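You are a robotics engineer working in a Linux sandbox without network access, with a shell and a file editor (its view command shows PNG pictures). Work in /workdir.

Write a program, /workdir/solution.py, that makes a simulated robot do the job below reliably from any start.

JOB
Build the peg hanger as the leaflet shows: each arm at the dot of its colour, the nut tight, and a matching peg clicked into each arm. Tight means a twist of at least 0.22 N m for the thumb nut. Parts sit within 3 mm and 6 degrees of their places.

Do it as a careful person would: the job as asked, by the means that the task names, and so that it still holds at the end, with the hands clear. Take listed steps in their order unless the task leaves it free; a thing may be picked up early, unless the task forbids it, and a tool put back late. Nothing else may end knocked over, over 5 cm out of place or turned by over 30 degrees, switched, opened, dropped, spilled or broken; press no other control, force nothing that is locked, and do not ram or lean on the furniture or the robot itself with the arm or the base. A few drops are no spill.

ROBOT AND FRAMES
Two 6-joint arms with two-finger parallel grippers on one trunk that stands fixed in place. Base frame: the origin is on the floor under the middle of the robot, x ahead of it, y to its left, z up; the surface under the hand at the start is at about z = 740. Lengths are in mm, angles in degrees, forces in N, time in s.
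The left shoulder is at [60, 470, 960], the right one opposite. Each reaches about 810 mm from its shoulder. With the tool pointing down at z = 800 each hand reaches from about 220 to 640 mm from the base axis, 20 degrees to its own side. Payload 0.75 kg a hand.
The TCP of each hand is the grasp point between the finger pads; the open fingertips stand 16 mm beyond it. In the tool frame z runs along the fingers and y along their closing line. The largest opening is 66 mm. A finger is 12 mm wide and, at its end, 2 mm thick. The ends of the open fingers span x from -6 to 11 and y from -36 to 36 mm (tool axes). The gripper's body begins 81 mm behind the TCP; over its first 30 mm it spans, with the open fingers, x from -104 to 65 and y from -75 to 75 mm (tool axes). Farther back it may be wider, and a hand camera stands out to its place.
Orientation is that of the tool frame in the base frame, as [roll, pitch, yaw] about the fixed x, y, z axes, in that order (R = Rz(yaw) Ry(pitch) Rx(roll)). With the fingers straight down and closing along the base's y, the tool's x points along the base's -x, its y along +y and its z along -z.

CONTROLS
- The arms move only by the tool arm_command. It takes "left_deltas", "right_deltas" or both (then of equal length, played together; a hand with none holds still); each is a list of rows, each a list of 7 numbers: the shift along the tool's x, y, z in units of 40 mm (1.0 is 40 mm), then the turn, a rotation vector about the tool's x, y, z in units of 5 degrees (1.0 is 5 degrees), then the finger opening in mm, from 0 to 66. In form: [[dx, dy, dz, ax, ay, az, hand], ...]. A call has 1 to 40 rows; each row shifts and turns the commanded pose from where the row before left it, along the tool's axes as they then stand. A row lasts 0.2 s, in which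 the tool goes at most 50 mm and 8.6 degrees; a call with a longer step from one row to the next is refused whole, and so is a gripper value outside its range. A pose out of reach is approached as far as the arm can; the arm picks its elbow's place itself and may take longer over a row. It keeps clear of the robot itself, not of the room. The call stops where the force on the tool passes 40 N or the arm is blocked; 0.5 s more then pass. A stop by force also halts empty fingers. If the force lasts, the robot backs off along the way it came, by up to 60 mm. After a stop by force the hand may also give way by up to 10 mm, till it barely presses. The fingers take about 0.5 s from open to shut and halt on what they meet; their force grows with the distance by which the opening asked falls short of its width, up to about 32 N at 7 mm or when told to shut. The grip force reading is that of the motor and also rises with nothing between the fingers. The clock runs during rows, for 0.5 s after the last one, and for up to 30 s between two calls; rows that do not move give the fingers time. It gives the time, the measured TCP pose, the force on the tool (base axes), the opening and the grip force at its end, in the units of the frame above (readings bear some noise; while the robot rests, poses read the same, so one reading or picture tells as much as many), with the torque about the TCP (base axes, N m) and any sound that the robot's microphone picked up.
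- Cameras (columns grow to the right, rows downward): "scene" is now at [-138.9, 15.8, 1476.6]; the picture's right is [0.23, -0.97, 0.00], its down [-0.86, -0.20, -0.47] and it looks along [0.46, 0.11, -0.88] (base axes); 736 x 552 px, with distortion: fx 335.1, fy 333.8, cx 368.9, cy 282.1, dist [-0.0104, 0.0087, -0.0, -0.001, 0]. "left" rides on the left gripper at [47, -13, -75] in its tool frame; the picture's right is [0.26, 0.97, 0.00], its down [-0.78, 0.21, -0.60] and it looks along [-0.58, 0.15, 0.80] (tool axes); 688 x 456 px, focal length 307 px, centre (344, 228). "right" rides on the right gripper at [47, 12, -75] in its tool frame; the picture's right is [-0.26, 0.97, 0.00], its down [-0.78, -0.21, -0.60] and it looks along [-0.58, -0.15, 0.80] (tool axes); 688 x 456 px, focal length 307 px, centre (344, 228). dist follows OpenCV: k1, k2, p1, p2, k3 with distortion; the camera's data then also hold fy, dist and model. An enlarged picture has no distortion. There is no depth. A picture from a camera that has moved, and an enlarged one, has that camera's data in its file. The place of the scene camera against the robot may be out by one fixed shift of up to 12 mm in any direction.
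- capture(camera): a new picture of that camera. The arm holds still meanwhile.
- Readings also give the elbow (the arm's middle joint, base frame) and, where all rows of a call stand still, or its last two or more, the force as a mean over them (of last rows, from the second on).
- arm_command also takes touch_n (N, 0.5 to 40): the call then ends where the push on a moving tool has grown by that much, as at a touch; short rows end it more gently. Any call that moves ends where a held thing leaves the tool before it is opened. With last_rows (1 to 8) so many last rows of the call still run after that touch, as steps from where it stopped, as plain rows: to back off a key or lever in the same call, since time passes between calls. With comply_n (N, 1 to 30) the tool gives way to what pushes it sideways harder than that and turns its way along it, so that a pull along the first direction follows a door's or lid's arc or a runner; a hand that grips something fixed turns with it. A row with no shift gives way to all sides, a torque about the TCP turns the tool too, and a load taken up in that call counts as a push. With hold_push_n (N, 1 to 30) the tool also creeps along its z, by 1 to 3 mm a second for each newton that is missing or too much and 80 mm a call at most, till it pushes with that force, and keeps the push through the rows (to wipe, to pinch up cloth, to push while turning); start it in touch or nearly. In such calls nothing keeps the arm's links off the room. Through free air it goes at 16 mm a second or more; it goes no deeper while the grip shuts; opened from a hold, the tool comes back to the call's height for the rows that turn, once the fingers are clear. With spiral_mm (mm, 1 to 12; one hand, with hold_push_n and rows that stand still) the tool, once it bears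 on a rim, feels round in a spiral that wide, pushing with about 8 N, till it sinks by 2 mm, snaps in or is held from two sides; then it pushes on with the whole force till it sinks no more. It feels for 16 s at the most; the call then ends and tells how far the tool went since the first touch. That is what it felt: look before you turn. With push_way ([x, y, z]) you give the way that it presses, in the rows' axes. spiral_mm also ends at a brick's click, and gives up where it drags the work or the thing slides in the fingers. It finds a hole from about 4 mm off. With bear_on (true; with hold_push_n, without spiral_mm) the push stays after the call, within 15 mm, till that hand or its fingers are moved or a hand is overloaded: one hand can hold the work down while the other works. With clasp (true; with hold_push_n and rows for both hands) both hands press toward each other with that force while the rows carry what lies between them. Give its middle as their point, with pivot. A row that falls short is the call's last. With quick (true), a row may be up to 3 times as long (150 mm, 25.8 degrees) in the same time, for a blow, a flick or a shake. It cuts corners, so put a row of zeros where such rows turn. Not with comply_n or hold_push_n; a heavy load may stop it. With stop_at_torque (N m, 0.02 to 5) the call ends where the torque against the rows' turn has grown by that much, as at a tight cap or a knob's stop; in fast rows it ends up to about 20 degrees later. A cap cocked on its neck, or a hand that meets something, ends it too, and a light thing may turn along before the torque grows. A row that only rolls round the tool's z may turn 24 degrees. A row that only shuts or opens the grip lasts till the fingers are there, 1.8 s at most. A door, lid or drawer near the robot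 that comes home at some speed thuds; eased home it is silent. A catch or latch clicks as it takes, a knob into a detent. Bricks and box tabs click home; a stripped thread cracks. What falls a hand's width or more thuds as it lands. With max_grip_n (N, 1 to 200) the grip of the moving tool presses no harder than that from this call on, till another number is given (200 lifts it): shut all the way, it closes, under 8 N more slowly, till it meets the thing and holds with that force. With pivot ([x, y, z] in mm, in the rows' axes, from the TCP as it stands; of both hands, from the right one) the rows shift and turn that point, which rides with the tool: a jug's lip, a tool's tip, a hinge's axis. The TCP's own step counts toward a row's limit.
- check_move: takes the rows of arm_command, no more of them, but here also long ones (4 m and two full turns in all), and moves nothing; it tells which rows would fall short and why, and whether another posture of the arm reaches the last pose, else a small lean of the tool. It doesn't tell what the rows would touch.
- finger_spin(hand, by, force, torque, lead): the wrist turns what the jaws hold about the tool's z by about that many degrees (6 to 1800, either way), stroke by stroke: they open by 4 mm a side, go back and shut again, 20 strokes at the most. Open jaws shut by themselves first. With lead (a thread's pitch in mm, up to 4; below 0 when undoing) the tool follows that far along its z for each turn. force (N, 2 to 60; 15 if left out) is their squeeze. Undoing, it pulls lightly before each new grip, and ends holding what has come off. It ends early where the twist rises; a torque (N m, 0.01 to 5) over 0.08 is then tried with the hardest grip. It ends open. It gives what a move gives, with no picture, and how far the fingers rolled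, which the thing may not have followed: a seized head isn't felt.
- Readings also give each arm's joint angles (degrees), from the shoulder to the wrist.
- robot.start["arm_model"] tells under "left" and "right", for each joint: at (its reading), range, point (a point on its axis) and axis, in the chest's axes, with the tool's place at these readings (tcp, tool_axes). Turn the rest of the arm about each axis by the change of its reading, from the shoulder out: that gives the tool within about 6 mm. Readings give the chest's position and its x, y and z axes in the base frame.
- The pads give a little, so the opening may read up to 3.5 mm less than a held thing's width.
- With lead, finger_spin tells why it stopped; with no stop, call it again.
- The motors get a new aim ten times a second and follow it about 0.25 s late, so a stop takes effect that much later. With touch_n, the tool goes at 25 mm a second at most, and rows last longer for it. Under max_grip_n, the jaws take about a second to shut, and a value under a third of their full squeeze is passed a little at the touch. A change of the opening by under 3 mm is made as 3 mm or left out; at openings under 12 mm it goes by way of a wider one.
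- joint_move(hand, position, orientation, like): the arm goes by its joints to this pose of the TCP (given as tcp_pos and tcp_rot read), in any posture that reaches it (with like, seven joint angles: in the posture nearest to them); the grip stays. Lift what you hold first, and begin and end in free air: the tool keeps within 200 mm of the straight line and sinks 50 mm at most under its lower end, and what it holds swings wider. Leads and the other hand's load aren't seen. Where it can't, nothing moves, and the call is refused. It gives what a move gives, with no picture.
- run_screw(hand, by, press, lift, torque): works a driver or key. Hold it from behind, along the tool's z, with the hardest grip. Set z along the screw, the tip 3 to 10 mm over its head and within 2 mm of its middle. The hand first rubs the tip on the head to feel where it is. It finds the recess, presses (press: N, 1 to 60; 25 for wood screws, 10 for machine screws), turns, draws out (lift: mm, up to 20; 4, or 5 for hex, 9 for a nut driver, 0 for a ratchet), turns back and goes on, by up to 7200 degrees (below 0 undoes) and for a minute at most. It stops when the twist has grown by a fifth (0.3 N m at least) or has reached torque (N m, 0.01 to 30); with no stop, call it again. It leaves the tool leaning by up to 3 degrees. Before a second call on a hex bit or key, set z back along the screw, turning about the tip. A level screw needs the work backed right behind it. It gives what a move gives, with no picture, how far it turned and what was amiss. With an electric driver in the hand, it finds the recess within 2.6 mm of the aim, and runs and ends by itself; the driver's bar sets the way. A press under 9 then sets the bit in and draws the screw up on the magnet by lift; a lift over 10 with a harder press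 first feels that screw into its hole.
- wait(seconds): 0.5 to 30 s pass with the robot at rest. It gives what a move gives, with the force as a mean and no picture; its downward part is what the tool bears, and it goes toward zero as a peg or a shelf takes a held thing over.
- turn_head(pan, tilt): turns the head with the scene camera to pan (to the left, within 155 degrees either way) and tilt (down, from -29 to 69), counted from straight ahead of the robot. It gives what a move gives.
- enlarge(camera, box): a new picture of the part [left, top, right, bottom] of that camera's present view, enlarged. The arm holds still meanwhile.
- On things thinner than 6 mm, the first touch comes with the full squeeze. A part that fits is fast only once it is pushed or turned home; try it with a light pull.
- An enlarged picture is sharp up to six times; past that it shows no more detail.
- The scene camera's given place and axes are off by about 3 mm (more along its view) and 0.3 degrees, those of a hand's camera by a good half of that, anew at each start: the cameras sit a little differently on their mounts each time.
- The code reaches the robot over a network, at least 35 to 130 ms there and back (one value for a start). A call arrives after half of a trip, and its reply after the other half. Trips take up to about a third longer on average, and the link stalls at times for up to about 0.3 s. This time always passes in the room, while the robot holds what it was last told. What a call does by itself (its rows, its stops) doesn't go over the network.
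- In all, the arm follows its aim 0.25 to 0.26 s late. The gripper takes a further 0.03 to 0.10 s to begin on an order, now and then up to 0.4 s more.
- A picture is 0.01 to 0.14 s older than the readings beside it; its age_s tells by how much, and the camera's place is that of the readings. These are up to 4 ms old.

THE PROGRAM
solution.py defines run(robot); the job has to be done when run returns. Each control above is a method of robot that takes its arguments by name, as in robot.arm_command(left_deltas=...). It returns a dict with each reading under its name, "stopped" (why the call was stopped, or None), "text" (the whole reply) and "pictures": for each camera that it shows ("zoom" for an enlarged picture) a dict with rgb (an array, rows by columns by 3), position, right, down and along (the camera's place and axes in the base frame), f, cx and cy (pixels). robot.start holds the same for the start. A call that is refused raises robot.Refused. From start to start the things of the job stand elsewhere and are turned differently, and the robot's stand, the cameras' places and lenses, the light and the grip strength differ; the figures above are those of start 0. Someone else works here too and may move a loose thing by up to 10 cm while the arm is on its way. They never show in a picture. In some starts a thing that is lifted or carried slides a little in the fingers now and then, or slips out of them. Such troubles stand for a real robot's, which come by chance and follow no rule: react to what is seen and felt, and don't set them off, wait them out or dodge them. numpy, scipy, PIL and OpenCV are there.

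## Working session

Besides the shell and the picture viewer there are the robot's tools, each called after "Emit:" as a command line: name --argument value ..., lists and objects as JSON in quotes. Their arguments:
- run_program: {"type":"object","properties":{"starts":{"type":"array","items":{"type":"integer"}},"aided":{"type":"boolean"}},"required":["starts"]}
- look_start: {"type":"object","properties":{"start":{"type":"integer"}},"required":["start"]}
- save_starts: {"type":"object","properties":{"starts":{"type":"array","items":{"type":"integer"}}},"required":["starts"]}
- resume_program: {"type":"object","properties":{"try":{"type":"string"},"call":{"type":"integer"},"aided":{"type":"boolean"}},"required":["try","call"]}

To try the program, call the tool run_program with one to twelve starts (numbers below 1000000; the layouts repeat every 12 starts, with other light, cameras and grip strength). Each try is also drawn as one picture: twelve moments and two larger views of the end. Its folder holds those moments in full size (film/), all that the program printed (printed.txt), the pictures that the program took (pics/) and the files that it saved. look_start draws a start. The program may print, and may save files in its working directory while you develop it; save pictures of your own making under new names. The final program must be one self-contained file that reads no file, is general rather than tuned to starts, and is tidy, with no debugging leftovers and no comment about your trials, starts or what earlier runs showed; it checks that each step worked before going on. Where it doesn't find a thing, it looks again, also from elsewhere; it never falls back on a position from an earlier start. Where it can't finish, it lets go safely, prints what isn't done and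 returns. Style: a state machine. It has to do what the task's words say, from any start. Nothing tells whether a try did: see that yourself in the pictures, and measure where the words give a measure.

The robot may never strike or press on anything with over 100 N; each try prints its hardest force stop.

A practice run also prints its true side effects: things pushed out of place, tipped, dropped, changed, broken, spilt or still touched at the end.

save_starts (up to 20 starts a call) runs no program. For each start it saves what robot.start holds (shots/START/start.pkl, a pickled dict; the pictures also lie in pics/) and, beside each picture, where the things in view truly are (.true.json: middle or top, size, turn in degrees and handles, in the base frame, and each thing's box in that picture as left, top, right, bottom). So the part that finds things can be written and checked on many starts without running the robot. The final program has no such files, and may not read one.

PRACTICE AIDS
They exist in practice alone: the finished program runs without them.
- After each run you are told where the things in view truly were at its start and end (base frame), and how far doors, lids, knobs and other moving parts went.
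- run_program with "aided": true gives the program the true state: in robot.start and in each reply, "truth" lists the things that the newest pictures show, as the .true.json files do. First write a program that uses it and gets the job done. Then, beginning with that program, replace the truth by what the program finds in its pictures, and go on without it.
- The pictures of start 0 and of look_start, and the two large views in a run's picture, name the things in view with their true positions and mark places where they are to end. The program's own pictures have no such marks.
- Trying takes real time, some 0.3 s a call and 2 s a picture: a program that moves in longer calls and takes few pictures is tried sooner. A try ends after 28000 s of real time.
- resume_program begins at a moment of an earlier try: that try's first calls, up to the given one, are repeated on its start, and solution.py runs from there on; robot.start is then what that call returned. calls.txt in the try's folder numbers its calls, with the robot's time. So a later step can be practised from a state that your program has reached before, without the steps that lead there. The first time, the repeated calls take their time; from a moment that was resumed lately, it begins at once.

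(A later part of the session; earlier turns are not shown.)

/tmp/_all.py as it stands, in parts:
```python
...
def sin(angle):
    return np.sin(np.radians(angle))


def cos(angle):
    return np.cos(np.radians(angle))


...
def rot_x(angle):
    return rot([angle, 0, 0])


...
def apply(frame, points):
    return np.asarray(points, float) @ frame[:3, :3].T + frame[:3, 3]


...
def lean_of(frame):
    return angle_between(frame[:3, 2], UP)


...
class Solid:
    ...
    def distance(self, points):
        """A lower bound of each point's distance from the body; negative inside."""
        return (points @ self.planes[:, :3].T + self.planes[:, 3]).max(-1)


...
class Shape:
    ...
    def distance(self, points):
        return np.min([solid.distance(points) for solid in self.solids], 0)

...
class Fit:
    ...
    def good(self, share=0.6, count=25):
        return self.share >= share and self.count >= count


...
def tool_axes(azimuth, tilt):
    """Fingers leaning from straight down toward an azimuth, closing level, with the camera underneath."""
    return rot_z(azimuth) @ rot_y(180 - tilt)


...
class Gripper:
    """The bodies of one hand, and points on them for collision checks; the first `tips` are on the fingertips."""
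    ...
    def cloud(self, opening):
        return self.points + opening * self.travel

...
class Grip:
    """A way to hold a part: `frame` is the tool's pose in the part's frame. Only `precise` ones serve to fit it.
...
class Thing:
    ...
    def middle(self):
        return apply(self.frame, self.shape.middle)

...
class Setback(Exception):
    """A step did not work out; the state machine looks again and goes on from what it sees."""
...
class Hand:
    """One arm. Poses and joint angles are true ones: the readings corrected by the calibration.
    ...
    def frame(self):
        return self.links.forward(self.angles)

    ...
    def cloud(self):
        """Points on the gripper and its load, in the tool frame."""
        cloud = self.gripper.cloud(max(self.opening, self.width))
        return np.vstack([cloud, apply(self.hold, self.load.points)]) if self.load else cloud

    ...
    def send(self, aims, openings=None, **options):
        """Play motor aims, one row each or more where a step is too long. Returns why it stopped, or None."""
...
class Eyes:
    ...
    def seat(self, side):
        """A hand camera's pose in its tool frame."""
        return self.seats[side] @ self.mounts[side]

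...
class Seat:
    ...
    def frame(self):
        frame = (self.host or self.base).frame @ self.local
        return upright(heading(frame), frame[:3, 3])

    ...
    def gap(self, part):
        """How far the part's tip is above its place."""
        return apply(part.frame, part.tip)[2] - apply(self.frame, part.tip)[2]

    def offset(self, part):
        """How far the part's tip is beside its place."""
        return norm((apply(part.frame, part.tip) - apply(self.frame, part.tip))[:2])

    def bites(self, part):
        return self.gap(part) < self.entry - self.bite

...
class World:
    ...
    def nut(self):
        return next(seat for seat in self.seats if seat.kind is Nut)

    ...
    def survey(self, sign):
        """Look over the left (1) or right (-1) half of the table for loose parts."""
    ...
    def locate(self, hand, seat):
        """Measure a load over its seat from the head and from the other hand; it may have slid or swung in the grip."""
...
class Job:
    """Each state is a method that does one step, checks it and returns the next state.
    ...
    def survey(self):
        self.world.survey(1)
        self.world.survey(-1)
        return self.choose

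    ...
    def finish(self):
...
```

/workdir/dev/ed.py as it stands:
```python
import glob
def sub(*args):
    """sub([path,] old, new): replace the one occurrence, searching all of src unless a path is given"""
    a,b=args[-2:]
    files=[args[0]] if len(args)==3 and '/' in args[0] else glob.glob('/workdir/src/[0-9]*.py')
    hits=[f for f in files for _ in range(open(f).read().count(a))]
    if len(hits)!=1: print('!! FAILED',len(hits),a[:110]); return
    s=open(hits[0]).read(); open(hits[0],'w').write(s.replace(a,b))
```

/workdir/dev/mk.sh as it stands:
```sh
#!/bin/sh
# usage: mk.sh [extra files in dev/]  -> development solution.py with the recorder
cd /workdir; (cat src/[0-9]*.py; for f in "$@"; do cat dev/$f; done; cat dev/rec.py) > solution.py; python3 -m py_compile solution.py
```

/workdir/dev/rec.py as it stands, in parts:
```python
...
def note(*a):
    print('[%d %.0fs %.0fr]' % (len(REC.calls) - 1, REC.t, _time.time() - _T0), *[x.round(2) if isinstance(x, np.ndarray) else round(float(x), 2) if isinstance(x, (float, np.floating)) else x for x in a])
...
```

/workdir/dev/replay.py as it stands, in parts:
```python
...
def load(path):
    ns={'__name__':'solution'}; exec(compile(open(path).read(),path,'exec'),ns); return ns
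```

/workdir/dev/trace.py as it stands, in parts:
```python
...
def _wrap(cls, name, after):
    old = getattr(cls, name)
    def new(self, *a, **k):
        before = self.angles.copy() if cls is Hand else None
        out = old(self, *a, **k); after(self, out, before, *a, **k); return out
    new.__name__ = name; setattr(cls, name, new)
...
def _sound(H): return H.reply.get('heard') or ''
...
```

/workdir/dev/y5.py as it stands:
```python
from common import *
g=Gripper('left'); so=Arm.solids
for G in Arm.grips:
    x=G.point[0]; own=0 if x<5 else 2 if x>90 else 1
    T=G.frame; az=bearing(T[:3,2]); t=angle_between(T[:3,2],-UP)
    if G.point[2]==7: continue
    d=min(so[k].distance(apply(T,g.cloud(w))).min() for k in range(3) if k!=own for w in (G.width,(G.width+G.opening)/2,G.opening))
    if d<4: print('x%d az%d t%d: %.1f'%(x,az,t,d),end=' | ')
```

```bash
cd /workdir/dev; python3 y5.py; echo; cat rec.py | head -80; cat ../src/10_vision.py | sed -n 1,349p
```

```text
x53 az180 t49: 1.8 | x53 az0 t60: 3.8 | x53 az180 t60: -0.2 | x53 az0 t70: 1.7 | x53 az180 t70: -0.2 | x38 az0 t60: 1.1 | x38 az180 t60: 1.6 | x38 az0 t70: 0.7 | x38 az180 t70: 1.5 | x66 az180 t30: -0.5 | x66 az180 t19: 1.8 | x66 az180 t29: 1.7 | x66 az180 t40: -0.4 | x66 az180 t49: -1.6 | x66 az180 t60: -1.7 | x66 az0 t70: 2.7 | x66 az180 t70: -1.7 | x22 az0 t30: -0.3 | x22 az0 t19: 2.5 | x22 az0 t29: 3.4 | x22 az0 t40: 1.2 | x22 az0 t49: -1.3 | x22 az0 t60: -1.3 | x22 az180 t60: 3.1 | x22 az0 t70: -1.3 | x22 az180 t70: 2.6 | x3 az0 t24: 3.5 | x3 az0 t27: 3.5 | x3 az0 t32: 3.5 | x3 az0 t36: 3.5 | x3 az0 t40: 3.5 | x3 az0 t43: 3.5 | x3 az0 t48: 3.5 | x3 az0 t49: 3.5 | x3 az0 t52: 3.5 | x3 az0 t54: 3.5 | x3 az0 t56: 3.5 | x3 az0 t58: 3.5 | x3 az0 t60: 3.5 | x3 az0 t61: 3.5 | x3 az0 t63: 3.5 | x3 az0 t65: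 3.5 | x91 az14 t15: 3.0 | x91 az14 t34: 2.5 | x91 az14 t48: 2.1 | x91 az14 t58: 1.0 | x91 az29 t15: 0.6 | x91 az29 t34: -0.5 | x91 az29 t48: -1.4 | x91 az29 t58: -2.2 | x91 az45 t15: -2.1 | x91 az45 t34: -2.3 | x91 az45 t48: -3.9 | x91 az44 t58: -4.6 | x91 az135 t15: -1.9 | x91 az135 t34: -1.2 | x91 az135 t48: -0.2 | x91 az135 t58: 0.6 | x91 az150 t15: 0.6 | x91 az150 t34: 0.8 | x91 az150 t48: 1.3 | x91 az150 t58: 2.0 | x91 az165 t15: 2.8 | x91 az165 t34: 2.9 | x91 az165 t48: 3.1 | x91 az165 t58: 3.3 | x91 az-165 t15: 2.8 | x91 az-165 t34: 2.9 | x91 az-165 t48: 3.1 | x91 az-165 t58: 3.3 | x91 az-149 t15: 0.6 | x91 az-150 t34: 0.8 | x91 az-150 t48: 1.3 | x91 az-149 t58: 2.0 | x91 az-135 t15: -1.9 | x91 az-135 t34: -1.2 | x91 az-135 t48: -0.2 | x91 az-135 t58: 0.6 | x91 az-45 t15: -2.1 | x91 az-45 t34: -2.3 | x91 az-45 t48: -3.9 | x91 az-45 t58: -4.6 | x91 az-30 t15: 0.6 | x91 az-30 t34: -0.5 | x91 az-30 t48: -1.4 | x91 az-30 t58: -2.2 | x91 az-14 t15: 3.0 | x91 az-14 t34: 2.5 | x91 az-14 t48: 2.1 | x91 az-14 t58: 1.0 | 

# ---- development recorder
import pickle as _pickle, time as _time
np.set_printoptions(precision=2, suppress=True, linewidth=200)
LOG = []; _T0 = _time.time()
class Recorder:
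    def __init__(s, robot):
        s.r = robot; s.Refused = robot.Refused; s.start = robot.start; s.calls = [('start', {}, s.pack(robot.start))]; s.t = 0
    def pack(s, rep):
        rep = dict(rep)
        if rep.get('pictures'):
            rep['pictures'] = {k: dict(p, rgb=cv2.imencode('.png', np.ascontiguousarray(p['rgb']))[1]) for k, p in rep['pictures'].items()}
        return rep
    def __getattr__(s, name):
        def call(**kw):
            try: rep = getattr(s.r, name)(**kw)
            except s.r.Refused as e:
                s.calls.append((name, kw, 'REFUSED ' + str(e))); raise
            s.calls.append((name, kw, s.pack(rep))); s.t = rep.get('time_s', s.t)
            return rep
        return call
def note(*a):
    print('[%d %.0fs %.0fr]' % (len(REC.calls) - 1, REC.t, _time.time() - _T0), *[x.round(2) if isinstance(x, np.ndarray) else round(float(x), 2) if isinstance(x, (float, np.floating)) else x for x in a])
_run = run
def run(robot):
    global REC
    if type(robot).__name__ in ('Replay', 'Fake'):
        REC = robot
        return _run(robot)
    REC = Recorder(robot); t0 = _time.time()
    try: _run(REC)
    finally:
        _pickle.dump(REC.calls, open('calls.pkl', 'wb')); _pickle.dump(LOG, open('log.pkl', 'wb'))
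        print('real time', round(_time.time() - t0))

# ---------------------------------------------------------------- pictures

def ramp(value, low, high):
    return np.clip((value - low) / (high - low), 0, 1)


def colour_map(rgb, colour):
    """How surely each pixel has the named colour, from 0 to 1."""
    hsv = cv2.cvtColor(rgb, cv2.COLOR_RGB2HSV)
    hue, saturation, value = hsv[..., 0], hsv[..., 1], hsv[..., 2]
    if colour == "dark":
        return ramp(value / np.percentile(value[::4, ::4], 65), 0.7, 0.56) * ramp(saturation, 0.4, 0.3)
    low, high, least = HUES[colour]
    off_centre = np.abs(wrap(hue - (low + high) / 2)) - (high - low) / 2
    if colour == "yellow":
        least = np.interp(hue, (low, 60), (0.53, least))
    return ramp(off_centre, 3, -3) * ramp(saturation, least - 0.05, least + 0.05) * ramp(saturation * value, 10, 18)


HUES = {"red": (-18, 15, 0.33), "yellow": (39, 72, 0.245), "green": (82, 162, 0.26),
        "teal": (166, 198, 0.33), "blue": (202, 242, 0.32)}


class View:
    """A picture with its pinhole camera; `frame` is the camera's pose, which may be off by `doubt` millimetres."""

    def __init__(self, picture):
        self.rgb = cv2.GaussianBlur(picture["rgb"].astype(np.float32), (0, 0), 0.7)
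        self.height, self.width = self.rgb.shape[:2]
        self.focal = np.array([picture["f"], picture.get("fy", picture["f"])], float)
        self.centre = np.array([picture["cx"], picture["cy"]], float) - 0.5
        axes = np.column_stack([picture["right"], picture["down"], picture["along"]])
        self.frame = pose(Rotation.from_matrix(axes).as_matrix(), picture["position"])
        self.maps, self.doubt = {}, 0.0

    def map(self, colour):
        if colour not in self.maps:
            self.maps[colour] = colour_map(self.rgb, colour).astype(np.float32)
        return self.maps[colour]

    def pixels(self, points):
        local = apply(inverse(self.frame), points)
        return self.centre + self.focal * local[..., :2] / np.maximum(local[..., 2:], 1)

    def rays(self, pixels):
        flat = (np.asarray(pixels, float) - self.centre) / self.focal
        return np.concatenate([flat, np.ones_like(flat[..., :1])], -1) @ self.frame[:3, :3].T

    def on_plane(self, pixels, height):
        rays = self.rays(pixels)
        return self.eye + rays * (height - self.eye[2]) / np.minimum(rays[..., 2:], -1e-3)

    def inside(self, pixels, border=3):
        return np.all((pixels > border) & (pixels < np.array([self.width, self.height]) - 1 - border), -1)

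    def scale(self, point):
        """Pixels per millimetre at a point."""
        return self.focal[0] / max((point - self.eye) @ self.frame[:3, 2], 20)

    @property
    def eye(self):
        return self.frame[:3, 3]


def sample(image, pixels):
    pixels = pixels.astype(np.float32)
    return cv2.remap(image, pixels[..., 0], pixels[..., 1], cv2.INTER_LINEAR, borderMode=cv2.BORDER_REPLICATE)


# ---------------------------------------------------------------- shapes

class Solid:
    """A convex body, with points along its edges."""

    def __init__(self, corners, spacing=1.5):
        self.corners = np.asarray(corners, float)
        hull = ConvexHull(self.corners)
        self.planes = np.unique(hull.equations.round(5), axis=0)
        self.triangles = self.corners[hull.simplices]
        rows = []
        for face, (triangle, others) in enumerate(zip(hull.simplices, hull.neighbors)):
            for skipped, other in enumerate(others):
                first, second = hull.equations[face, :3], hull.equations[other, :3]
                if other > face and first @ second < 0.9999:
                    a, b = self.corners[np.delete(triangle, skipped)]
                    count = max(1, round(norm(b - a) / spacing))
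                    rows += [[a + (b - a) * (i + 0.5) / count, unit(b - a), first, second] for i in range(count)]
        self.edges = np.array(rows)

    def entry(self, eye, points):
        """Where each ray from the eye through a point enters the body (1 = at the point, inf = never)."""
        slopes = (points - eye) @ self.planes[:, :3].T
        slopes = np.where(np.abs(slopes) < 1e-9, 1e-9, slopes)
        crossings = -(self.planes[:, :3] @ eye + self.planes[:, 3]) / slopes
        enter = np.where(slopes < 0, crossings, -np.inf).max(1)
        leave = np.where(slopes > 0, crossings, np.inf).min(1)
        return np.where((enter < leave) & (leave > 0), enter, np.inf)

    def distance(self, points):
        """A lower bound of each point's distance from the body; negative inside."""
        return (points @ self.planes[:, :3].T + self.planes[:, 3]).max(-1)


def circle(radius, height, centre=(0, 0), count=24):
    angles = np.arange(count) * 360 / count
    return np.column_stack([centre[0] + radius * cos(angles), centre[1] + radius * sin(angles), np.full(count, height)])


def lathe(profile, centre=(0, 0), count=24):
    """A round body through the given (radius, height) pairs."""
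    return Solid(np.vstack([circle(radius, height, centre, count) for radius, height in profile]))


def box(xs, ys, zs, bevel=0.0):
    """A box whose top and bottom edges are bevelled."""
    corners = np.array(list(itertools.product(xs, ys, zs)), float)
    inward = np.sign(corners.mean(0) - corners) * bevel
    return Solid(np.vstack([corners + inward * keep for keep in ([0, 0, 1], [1, 1, 0])]))


def skin(solids, spacing):
    """Points spread over the surface of some bodies."""
    points = []
    for triangle in np.vstack([solid.triangles for solid in solids]):
        count = int(np.linalg.norm(triangle - np.roll(triangle, 1, 0), axis=1).max() / spacing) + 1
        first, second = np.triu_indices(count + 1)
        points.append(np.column_stack([first, second - first, count - second]) @ triangle / count)
    points = np.vstack([solid.corners for solid in solids] + points)
    return points[np.unique(np.round(points / spacing), axis=0, return_index=True)[1]]


class Mark:
    """A closed level outline on a shape: a patch of a colour, or (colour None) any step in brightness."""

    def __init__(self, points, colour):
        self.points, self.colour = points, colour
        self.tangents = unit(np.roll(points, -1, 0) - np.roll(points, 1, 0))
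        self.outward = np.cross(self.tangents, UP)


class Shape:
    """Convex bodies of one colour (None: their outline is not looked for) and the marks on them."""

    def __init__(self, solids, colour=None, marks=()):
        self.solids, self.colour, self.marks = solids, colour, list(marks)
        self.corners = np.vstack([solid.corners for solid in solids])
        self.middle = (self.corners.min(0) + self.corners.max(0)) / 2
        self.radius = np.linalg.norm(self.corners - self.middle, axis=1).max()

    def hides(self, eye, points, depth=1.0):
        hidden = np.zeros(len(points), bool)
        near = np.linalg.norm(np.cross(unit(points - eye), self.middle - eye), axis=1) < self.radius
        if near.any():
            hidden[near] = np.any([solid.entry(eye, points[near]) < depth for solid in self.solids], 0)
        return hidden

    def distance(self, points):
        return np.min([solid.distance(points) for solid in self.solids], 0)

    def outlines(self, eye):
        """The visible outlines, each as points, tangents, outward directions and the colour inside."""
        found = []
        if self.colour:
            edges = np.vstack([solid.edges for solid in self.solids])
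            sight = edges[:, 0] - eye
            edges = edges[(edges[:, 2] * sight).sum(1) * (edges[:, 3] * sight).sum(1) < 0]
            outward = unit(np.cross(edges[:, 1], edges[:, 0] - eye))
            outward *= np.sign((outward * (edges[:, 2] + edges[:, 3])).sum(1))[:, None]
            free = ~(self.hides(eye, edges[:, 0] + 0.15 * outward, 1e9) | self.hides(eye, edges[:, 0] + 0.7 * outward, 1e9))
            found.append((edges[free, 0], edges[free, 1], outward[free], self.colour))
        for mark in self.marks:
            if eye[2] > mark.points[0, 2]:
                free = ~self.hides(eye, mark.points + 0.4 * mark.outward + 0.15 * UP)
                found.append((mark.points[free], mark.tangents[free], mark.outward[free], mark.colour))
        return found


def covered(view, points, blockers, depth=1.0):
    """Which base-frame points lie behind (with a large depth: or in front of) one of the (shape, pose) pairs."""
    hidden = np.zeros(len(points), bool)
    for shape, frame in blockers:
        into = inverse(frame)
        hidden |= shape.hides(apply(into, view.eye), apply(into, points), depth)
    return hidden


# ---------------------------------------------------------------- fitting a shape to a picture

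def find_edges(view, pixels, normals, colour, reach):
    """Search along each normal for the edge; returns its offset in pixels and whether there was one."""
    half = 4
    steps = np.arange(-reach - half, reach + half + 1)
    track = pixels[:, None] + normals[:, None] * steps[None, :, None]
    rgb = sample(view.rgb, track)
    middle = np.arange(half, len(steps) - half)
    if colour in HUES:
        value = sample(view.map(colour), track)
        strength = sum(value[:, middle - k] - value[:, middle + k] for k in (1, 2, 3)) / 3
    else:
        grey = np.log(rgb.sum(-1) + 40)
        brighter = sum(grey[:, middle + k] - grey[:, middle - k] for k in (1, 2))
        strength = np.minimum(1.8 * brighter if colour == "dark" else 2.5 * np.abs(brighter), 1.5)
    best = np.argmax(strength * (1 - 0.4 * np.abs(steps[middle]) / reach), 1)
    rows = np.arange(len(pixels))
    found = strength[rows, best] > (0.55 if colour else 0.3)
    at = middle[best]
    for _ in range(2):
        window = rgb[rows[:, None], at[:, None] + np.arange(-3, 4)]
        contrast = window[:, 0] - window[:, -1]
        share = ((window - window[:, -1:]) * contrast[:, None]).sum(-1) / np.maximum((contrast ** 2).sum(-1), 1)[:, None]
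        offset = steps[at] - 3.5 + np.clip(share, -0.2, 1.2).sum(1)
        at = np.clip(np.round(offset - steps[0]).astype(int), 3, len(steps) - 4)
    return offset, found & view.inside(pixels + normals * offset[:, None])


def visible_outlines(view, shape, frame, blockers):
    """The outlines that the picture should show: points, their pixels, pixel normals and lengths, and the colour."""
    for points, tangents, outward, colour in shape.outlines(apply(inverse(frame), view.eye)):
        placed = apply(frame, points)
        pixels = view.pixels(placed)
        keep = view.inside(pixels, 5) & ((placed - view.eye) @ view.frame[:3, 2] > 10)
        alike = [item for item in blockers if colour and item[0].colour == colour]
        keep &= ~covered(view, placed, blockers) & ~covered(view, apply(frame, points + 1.5 * outward), alike, 1e9)
        if keep.any():
            points, pixels = points[keep], pixels[keep]
            along = view.pixels(apply(frame, points + 0.1 * tangents[keep])) - pixels
            normals = unit(np.column_stack([along[:, 1], -along[:, 0]]))
            outer = view.pixels(apply(frame, points + 0.1 * outward[keep])) - pixels
            normals *= np.sign((normals * outer).sum(1))[:, None]
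            yield points, pixels, normals, np.linalg.norm(along, axis=1), colour


class Matches:
    """The points of a shape's outlines for which a picture shows an edge within `reach` millimetres."""

    def __init__(self, view, blockers, shape, frame, reach):
        self.view, self.scale = view, view.scale(apply(frame, shape.middle))
        self.noise = 0.35 + (0.05 + view.doubt / 3) * self.scale
        self.reach = int(np.clip((reach + view.doubt) * self.scale, 3, 45))
        rows, self.expected = [np.zeros((0, 8))], 0.0
        for points, pixels, normals, lengths, colour in visible_outlines(view, shape, frame, blockers):
            offsets, found = find_edges(view, pixels, normals, colour, self.reach)
            rows.append(np.column_stack([points, pixels + normals * offsets[:, None], normals, lengths / self.scale])[found])
            self.expected += lengths.sum() / self.scale
        self.points, self.targets, self.normals, lengths = np.split(np.vstack(rows), [3, 5, 7], axis=1)
        self.lengths = lengths[:, 0]

    def misses(self, frame):
        return ((self.view.pixels(apply(frame, self.points)) - self.targets) * self.normals).sum(1)

    def equations(self, frame, narrowing):
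        """The normal equations for a step of the pose; far edges count less as `narrowing` goes from 0 to 1."""
        miss, width = self.misses(frame), max(self.reach / 2 / 4 ** narrowing, self.noise)
        slopes = np.column_stack([(self.misses(frame @ untwist(step)) - miss) * 100 for step in np.eye(6) * 0.01])
        independent = min(len(miss), 30) * self.lengths / self.lengths.sum()
        weights = independent / self.noise ** 2 / (1 + (miss / (1.5 * width)) ** 2) ** 2
        return slopes.T @ (slopes * weights[:, None]), slopes.T @ (weights * miss)

    def agreeing(self, frame):
        return self.lengths[np.abs(self.misses(frame)) < 2 * self.noise + 0.1 * self.scale]


class Fit:
    """A fitted pose, its covariance, and how much of the expected outline agrees with it."""

    def __init__(self, frame, covariance, agreeing=(), expected=0.0):
        self.frame, self.covariance, self.agreeing, self.expected = frame, covariance, agreeing, expected
        self.share, self.count = np.sum(agreeing) / max(expected, 1e-6), len(agreeing)

    def good(self, share=0.6, count=25):
        return self.share >= share and self.count >= count


def fit_shape(sights, shape, start, spread, reaches=(3.0, 1.5, 0.8, 0.5)):
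    """Refine a pose until the shape's outlines lie on the edges in some (view, blockers) pairs.

    `spread` is the uncertainty of the starting pose, as six sigmas or a covariance in the shape's axes;
    `reaches` are the search distances of the rounds in millimetres.
    """
    spread = np.asarray(spread, float)
    stiffness = np.linalg.inv(spread) if spread.ndim == 2 else np.diag(spread ** -2.0)
    frame = start
    for reach in reaches:
        matches = [Matches(view, blockers, shape, frame, reach) for view, blockers in sights]
        useful = [match for match in matches if len(match.points) >= 8]
        expected = sum(match.expected for match in matches)
        if not useful:
            return Fit(start, np.linalg.inv(stiffness), (), expected)
        for narrowing in np.linspace(0, 1, 5):
            squares, pulls = zip(*(match.equations(frame, narrowing) for match in useful))
            information = sum(squares) + stiffness
            frame = frame @ untwist(-np.linalg.solve(information, sum(pulls) + stiffness @ twist(inverse(start) @ frame)))
    return Fit(frame, np.linalg.inv(information), np.concatenate([match.agreeing(frame) for match in useful]), expected)


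def paint(view, items, corner=(0, 0), size=None, zoom=1.0, colour=None):
    """A mask of the (shape, pose) pairs in a window of the picture; with a colour, of their marks of that colour."""
    mask = np.zeros((view.height, view.width) if size is None else (size[1], size[0]), np.float32)
    for shape, frame in items:
        patches = [mark.points for mark in shape.marks if mark.colour == colour] if colour else []
        for points in patches or [solid.corners for solid in shape.solids]:
            points = apply(frame, points)
            if ((points - view.eye) @ view.frame[:3, 2]).max() > 3:
                pixels = np.clip((view.pixels(points) - corner) * zoom, -3e4, 3e4)
                cv2.fillConvexPoly(mask, cv2.convexHull((pixels * 16).round().astype(np.int32)), 1, shift=4)
    return mask


class Evidence:
    """How much of a shape's silhouette has its colour in some pictures, leaving out the hands and look-alikes."""

    def __init__(self, sights, shape):
        self.shape, self.layers = shape, []
        for view, blockers in sights:
            size = (view.width // 4, view.height // 4)
            layer = cv2.resize(view.map(shape.colour) - 0.4, size, interpolation=cv2.INTER_AREA)
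            unclear = [item for item in blockers if item[0].colour in ("dark", shape.colour)]
            self.layers.append((view, size, layer * (1 - paint(view, unclear, size=size, zoom=0.25))))

    def __call__(self, frame):
        return sum((paint(view, [(self.shape, frame)], size=size, zoom=0.25) * layer).sum()
                   for view, size, layer in self.layers)


def slide_search(view, shape, frame, reach, blockers=()):
    """Slide a shape across the picture by up to `reach` millimetres to where its colours are; gives pose and score."""
    middle = apply(frame, shape.middle)
    scale = view.scale(middle)
    zoom = min(1.0, 1.6 / scale)
    pixels = np.clip(view.pixels(apply(frame, shape.corners)), -100, np.array([view.width, view.height]) + 100)
    radius = int(reach * scale * zoom) + 1
    corner, size = pixels.min(0) - 4 / zoom, (np.ptp(pixels, axis=0) * zoom).astype(int) + 9
    wide_corner, wide_size = corner - radius / zoom, size + 2 * radius
    warp = np.column_stack([np.eye(2) * zoom, -wide_corner * zoom])
    corners = apply(frame, shape.corners) - view.eye
    front = view.eye + unit(corners) * np.linalg.norm(corners, axis=1).min()
    unclear = [item for item in blockers if item[0].colour in ("dark", shape.colour) or covered(view, front, [item]).any()]
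    seen = 1 - paint(view, unclear, wide_corner, wide_size, zoom)
    score, area = 0, 1.0
    for colour in [shape.colour] if shape.colour else {mark.colour for mark in shape.marks}:
        mask = paint(view, [(shape, frame)], corner, size, zoom, colour)
        evidence = cv2.warpAffine(view.map(colour) - 0.35, warp, tuple(wide_size.tolist())) * seen
        score = score + cv2.matchTemplate(evidence, 1.5 * mask - 0.5 * cv2.dilate(mask, np.ones((7, 7))), cv2.TM_CCORR)
        area += mask.sum()
    steps = np.arange(-radius, radius + 1)
    _, best, _, place = cv2.minMaxLoc(score / area - 0.03 * (steps[:, None] ** 2 + steps ** 2) / radius ** 2)
    ray = view.rays(view.pixels(middle) + (np.array(place) - radius) / zoom)
    return shifted(frame, view.eye + unit(ray) * norm(middle - view.eye) - middle), best
```

```bash
cd /workdir; cp -r src src_v4; cd dev; cat > /tmp/e.py <<'EOF'
from ed import sub
sub("return fit.good(0.45)", "return fit.good(0.42)")
sub('''    `entry` is how far above its place the part starts to go in; `bite` further down it is surely in.
    """
''', '''    `entry` is how far above its place the part starts to go in; `bite` further down it is surely in.
    `slack` is how far beside its place the cameras may show a part that is in.
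    """
''')
sub('''        self.part, self.done = None, False

    @property
    def host''', '''        self.slack, self.part, self.done = 4.0 if kind in (Disc, Nut) else 2.5, None, False

    @property
    def host''')
sub("self.offset(part) < 2.5 and lean_of", "self.offset(part) < self.slack and lean_of")
sub('''                return self.click
            if seat.bites(part):
                self.world.locate(hand, seat)
            if seat.bites(part) and seat.offset(part) < 2.5:
''', '''                return self.click
            if seat.gap(part) < seat.entry - 15:
                return self.lower
            if seat.bites(part):
                self.world.locate(hand, seat)
            if seat.bites(part) and seat.offset(part) < seat.slack:
''')
# crowding
sub('''class Arm(Part):
''', '''def uncrowded(solids, grips):
    """The grips, each made dearer where the fingers come close to a second body beside the one that they pinch."""
    gripper = Gripper("left")
    for grip in grips:
        fingers = apply(grip.frame, np.vstack([gripper.cloud(grip.width), gripper.cloud(grip.opening)]))
        grip.cost += 1.6 * max(2.5 - sorted(solid.distance(fingers).min() for solid in solids)[1], 0)
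    return grips


class Arm(Part):
''')
sub('''    grips = ([Grip((x, 0, 7.2), tool_axes(flip, tilt), 10.0, cost + 0.8 * (tilt < 0), swivel=52)
              for x, cost in ((53, 0), (38, 0.5), (66, 1.2), (22, 2)) for tilt in range(-30, 71, 10) for flip in (0, 180)]
             + [Grip((3.25, 0, 12.6), tool_axes(0, tilt), 17.0, 1.5, play=9, swivel=14)
                for tilt in (*range(24, 50, 4), *range(50, 68, 2))]
             + [Grip((91.55, 0, 11), tool_axes(azimuth, tilt), 18.9, 2.5, precise=False)
                for azimuth in range(0, 360, 15) for tilt in (15, 35, 48, 58) if abs(sin(azimuth)) < 0.8]
             + [Grip((x, 0, 7), rot_x(roll) @ tool_axes(flip, tilt), width, 1, precise=False)
                for roll, width in ((90, HEIGHT), (-90, HEIGHT), (180, 10.0))
                for x in (28, 66) for flip in (0, 180) for tilt in range(-30, 61, 15)])
''', '''    grips = uncrowded(solids, [
        *(Grip((x, 0, 7.2), tool_axes(flip, tilt), 10.0, cost + 0.8 * (tilt < 0), swivel=52)
          for x, cost in ((53, 0), (38, 0.5), (66, 1.2), (22, 2)) for tilt in range(-30, 71, 10) for flip in (0, 180)),
        *(Grip((3.25, 0, 12.6), tool_axes(0, tilt), 17.0, 1.5, play=9, swivel=14)
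          for tilt in (*range(24, 50, 4), *range(50, 68, 2))),
        *(Grip((91.55, 0, 11), tool_axes(azimuth, tilt), 18.9, 2.5, precise=False)
          for azimuth in range(0, 360, 15) for tilt in (15, 35, 48, 58) if abs(sin(azimuth)) < 0.8),
        *(Grip((x, 0, 7), rot_x(roll) @ tool_axes(flip, tilt), width, 1, precise=False)
          for roll, width in ((90, HEIGHT), (-90, HEIGHT), (180, 10.0))
          for x in (28, 66) for flip in (0, 180) for tilt in range(-30, 61, 15))])
''')
sub("self.key, self.free, self.opening = (hand.side, id(grip)), None, grip.widened(*skew)", "self.key, self.free, self.opening = (hand.side, grip), None, grip.widened(*skew)")
sub("cost += [2 * self.failed.count((hand.side, id(grip))) for grip in grips]",
    "cost += [sum(grip.likeness(other) for side, other in self.failed if side == hand.side) for grip in grips]")
sub('''    def widened(self, yaw, roll):
''', '''    def likeness(self, other):
        """2 for the same grip, 1 for one that comes from about the same way, else 0."""
        return int(self is other) + int(self.frame[:3, 2] @ other.frame[:3, 2] > cos(22))

    def widened(self, yaw, roll):
''')
sub("from scipy.optimize import least_squares\n", "")
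sub('''    find_fixtures -> calibrate -> survey -> choose (-> search) -> take (-> set_down | hand_over) -> insert
    -> lower | screw -> tighten | click -> let_go -> check -> choose ... -> review -> finish.
    Any setback leads to recover, and from there to survey.
''', '''    Start:      find_fixtures -> calibrate -> survey -> choose (-> search -> survey -> choose)
    Each part:  choose -> take (-> set_down -> take | -> hand_over) -> insert -> lower | click -> let_go -> check
    The nut:    choose -> screw -> tighten -> choose
    The end:    choose -> finish
    A setback:  recover -> survey -> choose
''')
EOF
python3 /tmp/e.py 2>&1 || (cp /tmp/e.py . && python3 e.py); grep -n "id(grip)\|id(g" *.py | head; cat common.py
```

```text
Traceback (most recent call last):
  File "/tmp/e.py", line 1, in <module>
    from ed import sub
ModuleNotFoundError: No module named 'ed'
e.py:61:sub("self.key, self.free, self.opening = (hand.side, id(grip)), None, grip.widened(*skew)", "self.key, self.free, self.opening = (hand.side, grip), None, grip.widened(*skew)")
e.py:62:sub("cost += [2 * self.failed.count((hand.side, id(grip))) for grip in grips]",
import glob, pickle, os, sys, json
_src = ''.join(open(f).read() for f in sorted(glob.glob('/workdir/src/[0-9]*.py')))
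open('/tmp/_all.py','w').write(_src)
exec(compile(_src, '/tmp/_all.py', 'exec'))
np.set_printoptions(precision=2, suppress=True, linewidth=170)
def runlog(n):
    d = glob.glob('/workdir/runs/%03d_*'%n)[0] if isinstance(n,int) else n
    return d, pickle.load(open(d+'/log.pkl','rb'))
def getview(n, name):
    d, L = runlog(n)
    l = [l for l in L if l['kind']=='pic' and l['name']==name][0]
    v = View(dict(l['pic'], rgb=cv2.imread(f'{d}/{name}.png')[:,:,::-1].copy())); v.log = l
    return v
def overlay(view, items, blockers=(), s=1, edges=False):
    im = cv2.resize(view.rgb.astype(np.uint8)[:,:,::-1].copy(), None, fx=s, fy=s, interpolation=cv2.INTER_CUBIC)
    for shape, frame in items:
        if edges or (not shape.colour and not shape.marks):
            E = np.vstack([so.edges for so in shape.solids]); eye = apply(inverse(frame), view.eye)
            sight = unit(eye-E[:,0]); ok = ~shape.hides(eye, E[:,0]+0.3*unit(E[:,2]+E[:,3]))
            ok &= (apply(frame,E[:,0])-view.eye)@view.frame[:3,2]>5
            for p in view.pixels(apply(frame,E[ok,0])):
                if np.abs(p).max()<5000: cv2.circle(im, tuple(int(x) for x in ((p+.5)*s-.5)*16), 12, (0,0,255), -1, cv2.LINE_AA, 4)
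        for pts, px, n, _l, c in visible_outlines(view, shape, frame, blockers):
            for p in px: cv2.circle(im, tuple(int(x) for x in ((p+.5)*s-.5)*16), 14, (255,0,255), -1, cv2.LINE_AA, 4)
    return im
def sheet(ims, cols, out='/workdir/m1.png', sc=1):
    h=max(i.shape[0] for i in ims); w=max(i.shape[1] for i in ims)
    W=np.zeros((h*((len(ims)+cols-1)//cols), w*cols,3),np.uint8)
    for k,i in enumerate(ims): W[(k//cols)*h:(k//cols)*h+i.shape[0],(k%cols)*w:(k%cols)*w+i.shape[1]]=i
    cv2.imwrite(out, cv2.resize(W,None,fx=sc,fy=sc,interpolation=cv2.INTER_AREA))
from scipy.optimize import least_squares
from scipy.spatial import cKDTree
def calibrate(make, p, keys, obs, rounds=3, reach=5, prior=None):
    """obs: list of [view, frame, blockers]; frames are refined in place"""
    for it in range(rounds):
        sh=make(p); data=[]
        for v,F,bl in obs:
            pts=[]
            for _,px,n,_l,c in visible_outlines(v,sh,F,bl):
                o,ok=find_edges(v,px,n,c,reach); pts.append(np.c_[(px+n*o[:,None]),n*4][ok])
            data.append(np.vstack(pts))
        cache={}
        def one(sh,i,d):
            v,F,bl=obs[i]; F=F@untwist(d)
            M=np.vstack([np.c_[px,n*4] for _,px,n,_l,c in visible_outlines(v,sh,F,[])])
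            j=cKDTree(M).query(data[i])[1]
            return ((data[i][:,:2]-M[j,:2])*M[j,2:]/4).sum(1)
        x=np.array([p[k] for k in keys]); D=np.zeros((len(obs),6))
        for gn in range(2):
            sh=make(dict(p,**dict(zip(keys,x)))); r0=[one(sh,i,D[i]) for i in range(len(obs))]; r=np.concatenate(r0)
            J=np.zeros((len(r),len(keys)+6*len(obs)))
            for a,k in enumerate(keys):
                x2=x.copy(); x2[a]+=.05; s2=make(dict(p,**dict(zip(keys,x2))))
                J[:,a]=(np.concatenate([one(s2,i,D[i]) for i in range(len(obs))])-r)/.05
            o=0
            for i in range(len(obs)):
                for a in range(6):
                    d=D[i].copy(); d[a]+=.03; J[o:o+len(r0[i]),len(keys)+6*i+a]=(one(sh,i,d)-r0[i])/.03
                o+=len(r0[i])
            w=1/(1+(r/1.0)**2); w[np.abs(J).max(1)>40]=0
            A=J.T@(J*w[:,None])+np.eye(J.shape[1])*2; s=-np.linalg.solve(A,J.T@(w*r))
            x+=s[:len(keys)]; D+=s[len(keys):].reshape(-1,6)
        p.update(zip(keys,x))
        for i in range(len(obs)): obs[i][1]=obs[i][1]@untwist(D[i])
        print('rms',np.sqrt(np.median(r**2)).round(2),{k:round(float(p[k]),2) for k in keys})
    print('sd',np.sqrt(np.diag(np.linalg.inv(A)))[:len(keys)]*.5)
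def silhouette(v,sh,F,s=1):
    im=np.zeros((int(v.height*s),int(v.width*s)),np.uint8)
    for so in sh.solids:
        cv2.fillConvexPoly(im,cv2.convexHull((v.pixels(apply(F,so.corners))*s).round().astype(np.int32)),1)
    return im
def coarse(v,sh,F,R=80):
    m=silhouette(v,sh,F).astype(np.float32); t=cv2.copyMakeBorder(v.map(sh.colour)*2-1,R,R,R,R,cv2.BORDER_CONSTANT,value=0)
    c=cv2.matchTemplate(t,m,cv2.TM_CCORR); s=np.array(cv2.minMaxLoc(c)[3])-R
    c=v.pixels(apply(F,sh.corners.mean(0))); return pose(None,v.eye)@pose(turn_onto(v.rays(c),v.rays(c+s)))@pose(None,-v.eye)@F

def calls(d):
    if isinstance(d,int): d=glob.glob('/workdir/runs/%03d_*'%d)[0]
    return pickle.load(open(d+'/calls.pkl','rb'))
def unpack(rep):
    rep=dict(rep)
    if rep.get('pictures'): rep['pictures']={k:dict(p,rgb=cv2.imdecode(p['rgb'],1)) for k,p in rep['pictures'].items()}
    return rep
def callview(C,i,frame=None):
    v=View(list(unpack(C[i][2])['pictures'].values())[0])
    if frame is not None: v.frame=frame
    return v

def snap(d,name=None,index=-1,call=None):
    """(namespace, job) restored from a state snapshot of a run"""
    from replay import Replay, load
    d=glob.glob('/workdir/runs/'+d+'*')[0]; L=[l for l in pickle.load(open(d+'/log.pkl','rb')) if l['kind']=='state' and (name is None or l['name']==name) and (call is None or l['call']<=call)]
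    ns=load('/workdir/solution.py'); R=Replay(d); ns['REC']=R; l=L[index]; R.calls=[0]*(l['call']+1)
    return ns, ns['restore'](l['data']), l
def scatter(series, title='', size=(420,330)):
    X=np.concatenate([s[0] for s in series]); Y=np.concatenate([s[1] for s in series])
    im=np.full((size[1],size[0],3),255,np.uint8); x0,x1,y0,y1=X.min(),X.max(),Y.min(),Y.max()
    px=lambda x,y:(int(20+(x-x0)/(x1-x0+1e-9)*(size[0]-40)),int(size[1]-20-(y-y0)/(y1-y0+1e-9)*(size[1]-50)))
    cv2.line(im,px(0,y0),px(0,y1),(200,200,200)); cv2.line(im,px(x0,0),px(x1,0),(200,200,200))
    for (xs,ys),c in zip(series,[(200,0,0),(0,0,220),(0,150,0),(0,150,220)]):
        for x,y in zip(xs,ys): cv2.circle(im,px(x,y),2,c,-1)
    cv2.putText(im,'%s x %.2f..%.2f y %.2f..%.2f'%(title,x0,x1,y0,y1),(4,16),0,.5,(0,0,0),1); return im
```

```bash
cd /workdir/dev; cat > e.py <<'EOF'
from ed import sub
sub("            if seat.gap(part) < seat.entry - 15:\n", "            if seat.kind is Disc and seat.gap(part) < seat.entry / 2:\n")
EOF
python3 e.py; cd ..; diff <(cat src_v4/*.py) <(cat src/*.py) | grep -c '^[<>]'; cd dev; (python3 dry.py 0,1,2,3,4,5 0-1 > /tmp/d1.txt 2>&1 &  python3 dry.py 6,7,8,9,10,11 0-1 > /tmp/d2.txt 2>&1; wait); cat /tmp/d1.txt /tmp/d2.txt
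```

```text
56
layout 0 seed 0 done 18 calls 401 rows 2198 far 0
layout 0 seed 1 done 18 calls 401 rows 2197 far 0
layout 1 seed 0 done 18 calls 407 rows 2264 far 0
layout 1 seed 1 done 18 calls 407 rows 2244 far 0
layout 2 seed 0 done 18 calls 397 rows 2147 far 0
     skew green arm L(38,7 az-22 t30 b33 w40 c6.4)(-27, 8)
layout 2 seed 1 done 18 calls 398 rows 2173 far 0
     skew green arm L(38,7 az-35 t30 b34 w39 c6.8)(-40, 8)
layout 3 seed 0 done 18 calls 411 rows 2201 far 0
layout 3 seed 1 done 18 calls 411 rows 2199 far 0
layout 4 seed 0 done 18 calls 377 rows 2066 far 0
layout 4 seed 1 done 18 calls 377 rows 2068 far 0
layout 5 seed 0 done 18 calls 391 rows 2146 far 0
layout 5 seed 1 done 18 calls 391 rows 2152 far 0
layout 6 seed 0 done 18 calls 400 rows 2180 far 0
layout 6 seed 1 done 18 calls 400 rows 2156 far 0
layout 7 seed 0 done 18 calls 388 rows 2109 far 0
layout 7 seed 1 done 18 calls 388 rows 2148 far 0
layout 8 seed 0 done 18 calls 431 rows 2414 far 0
     skew green arm L(53,7 az-37 t40 b45 w29 c5.6)(40, -8)
layout 8 seed 1 done 18 calls 421 rows 2375 far 0
     skew green arm L(53,7 az-37 t40 b45 w29 c5.6)(40, -8)
layout 9 seed 0 done 18 calls 437 rows 2426 far 0
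     skew green arm L(53,7 az-71 t30 b44 w48 c5.8)(40, -8)
layout 9 seed 1 done 18 calls 452 rows 2500 far 0
     skew green arm L(53,7 az-71 t30 b45 w48 c5.7)(40, -8)
layout 10 seed 0 done 18 calls 442 rows 2419 far 0
     skew green arm L(53,7 az-13 t31 b38 w37 c5.3)(-27, 8)
     skew blue arm L(53,7 az-23 t42 b32 w28 c11.1)(52, -16)
layout 10 seed 1 done 18 calls 441 rows 2406 far 0
     skew green arm L(53,7 az-13 t31 b38 w38 c5.3)(-27, 8)
     skew blue arm L(53,7 az-23 t42 b33 w28 c10.7)(52, -16)
layout 11 seed 0 done 18 calls 434 rows 2419 far 0
     skew green arm L(66,7 az-4 t30 b38 w41 c5.4)(-27, -8)
layout 11 seed 1 done 18 calls 422 rows 2331 far 0
     skew green arm L(66,7 az-4 t30 b39 w40 c5.3)(-27, -8)
```

```bash
cd /workdir/dev; cat > x14.py <<'EOF'

# ---- development: a short job in which the fingers are opened once on the way with each part
_rng = None; _dropped = set(); _arm = [None]
_calibrate = Job.calibrate
def calibrate(self):
    global _rng
    _rng = np.random.default_rng(int(abs(self.world.hub.frame[1, 3]) * 100))
    out = _calibrate(self); w = self.world
    arms = [next(s for s in w.seats if s.kind is Arm and s.colour == c) for c in ('green', 'red')]
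    w.nut.done = self.tight = True
    w.seats = arms + [w.nut] + [s for s in w.seats if s.base in arms]
    return out
Job.calibrate = calibrate
_carry = Job.carry
def carry(self, hand, frame):
    if self.seat.name not in _dropped and self.seat.name != 'red arm':
        _dropped.add(self.seat.name); _arm[0] = _rng.uniform(0.25, 0.75)
    _carry(self, hand, frame)
Job.carry = carry
_follow2 = Hand.follow
def follow(self, path, rest=0):
    if _arm[0] and self.load:
        n, _arm[0] = max(3, int(len(path) * _arm[0])), None
        _follow2(self, path[:n]); note('   DROP at', self.load.middle, n, len(path))
        self.send([self.aim], [min(self.width + 16, 66)]); note('   heard', _sound(self)); self.send([self.aim], [0])
        raise Setback('dropped on purpose')
    _follow2(self, path, rest)
Hand.follow = follow
_wrap(World, 'discover', lambda W, out, b, view: note('   loose', '; '.join('%s %s l%d' % (p.name, p.middle.round().astype(int), lean_of(p.frame)) for p in W.loose if p.colour in ('green', 'red'))))
STOP = lambda job, name: name == 'choose' and _time.time() - _T0 > 2300
EOF
cd ..; sh dev/mk.sh trace.py x14.py
```

```text
(no output)
```

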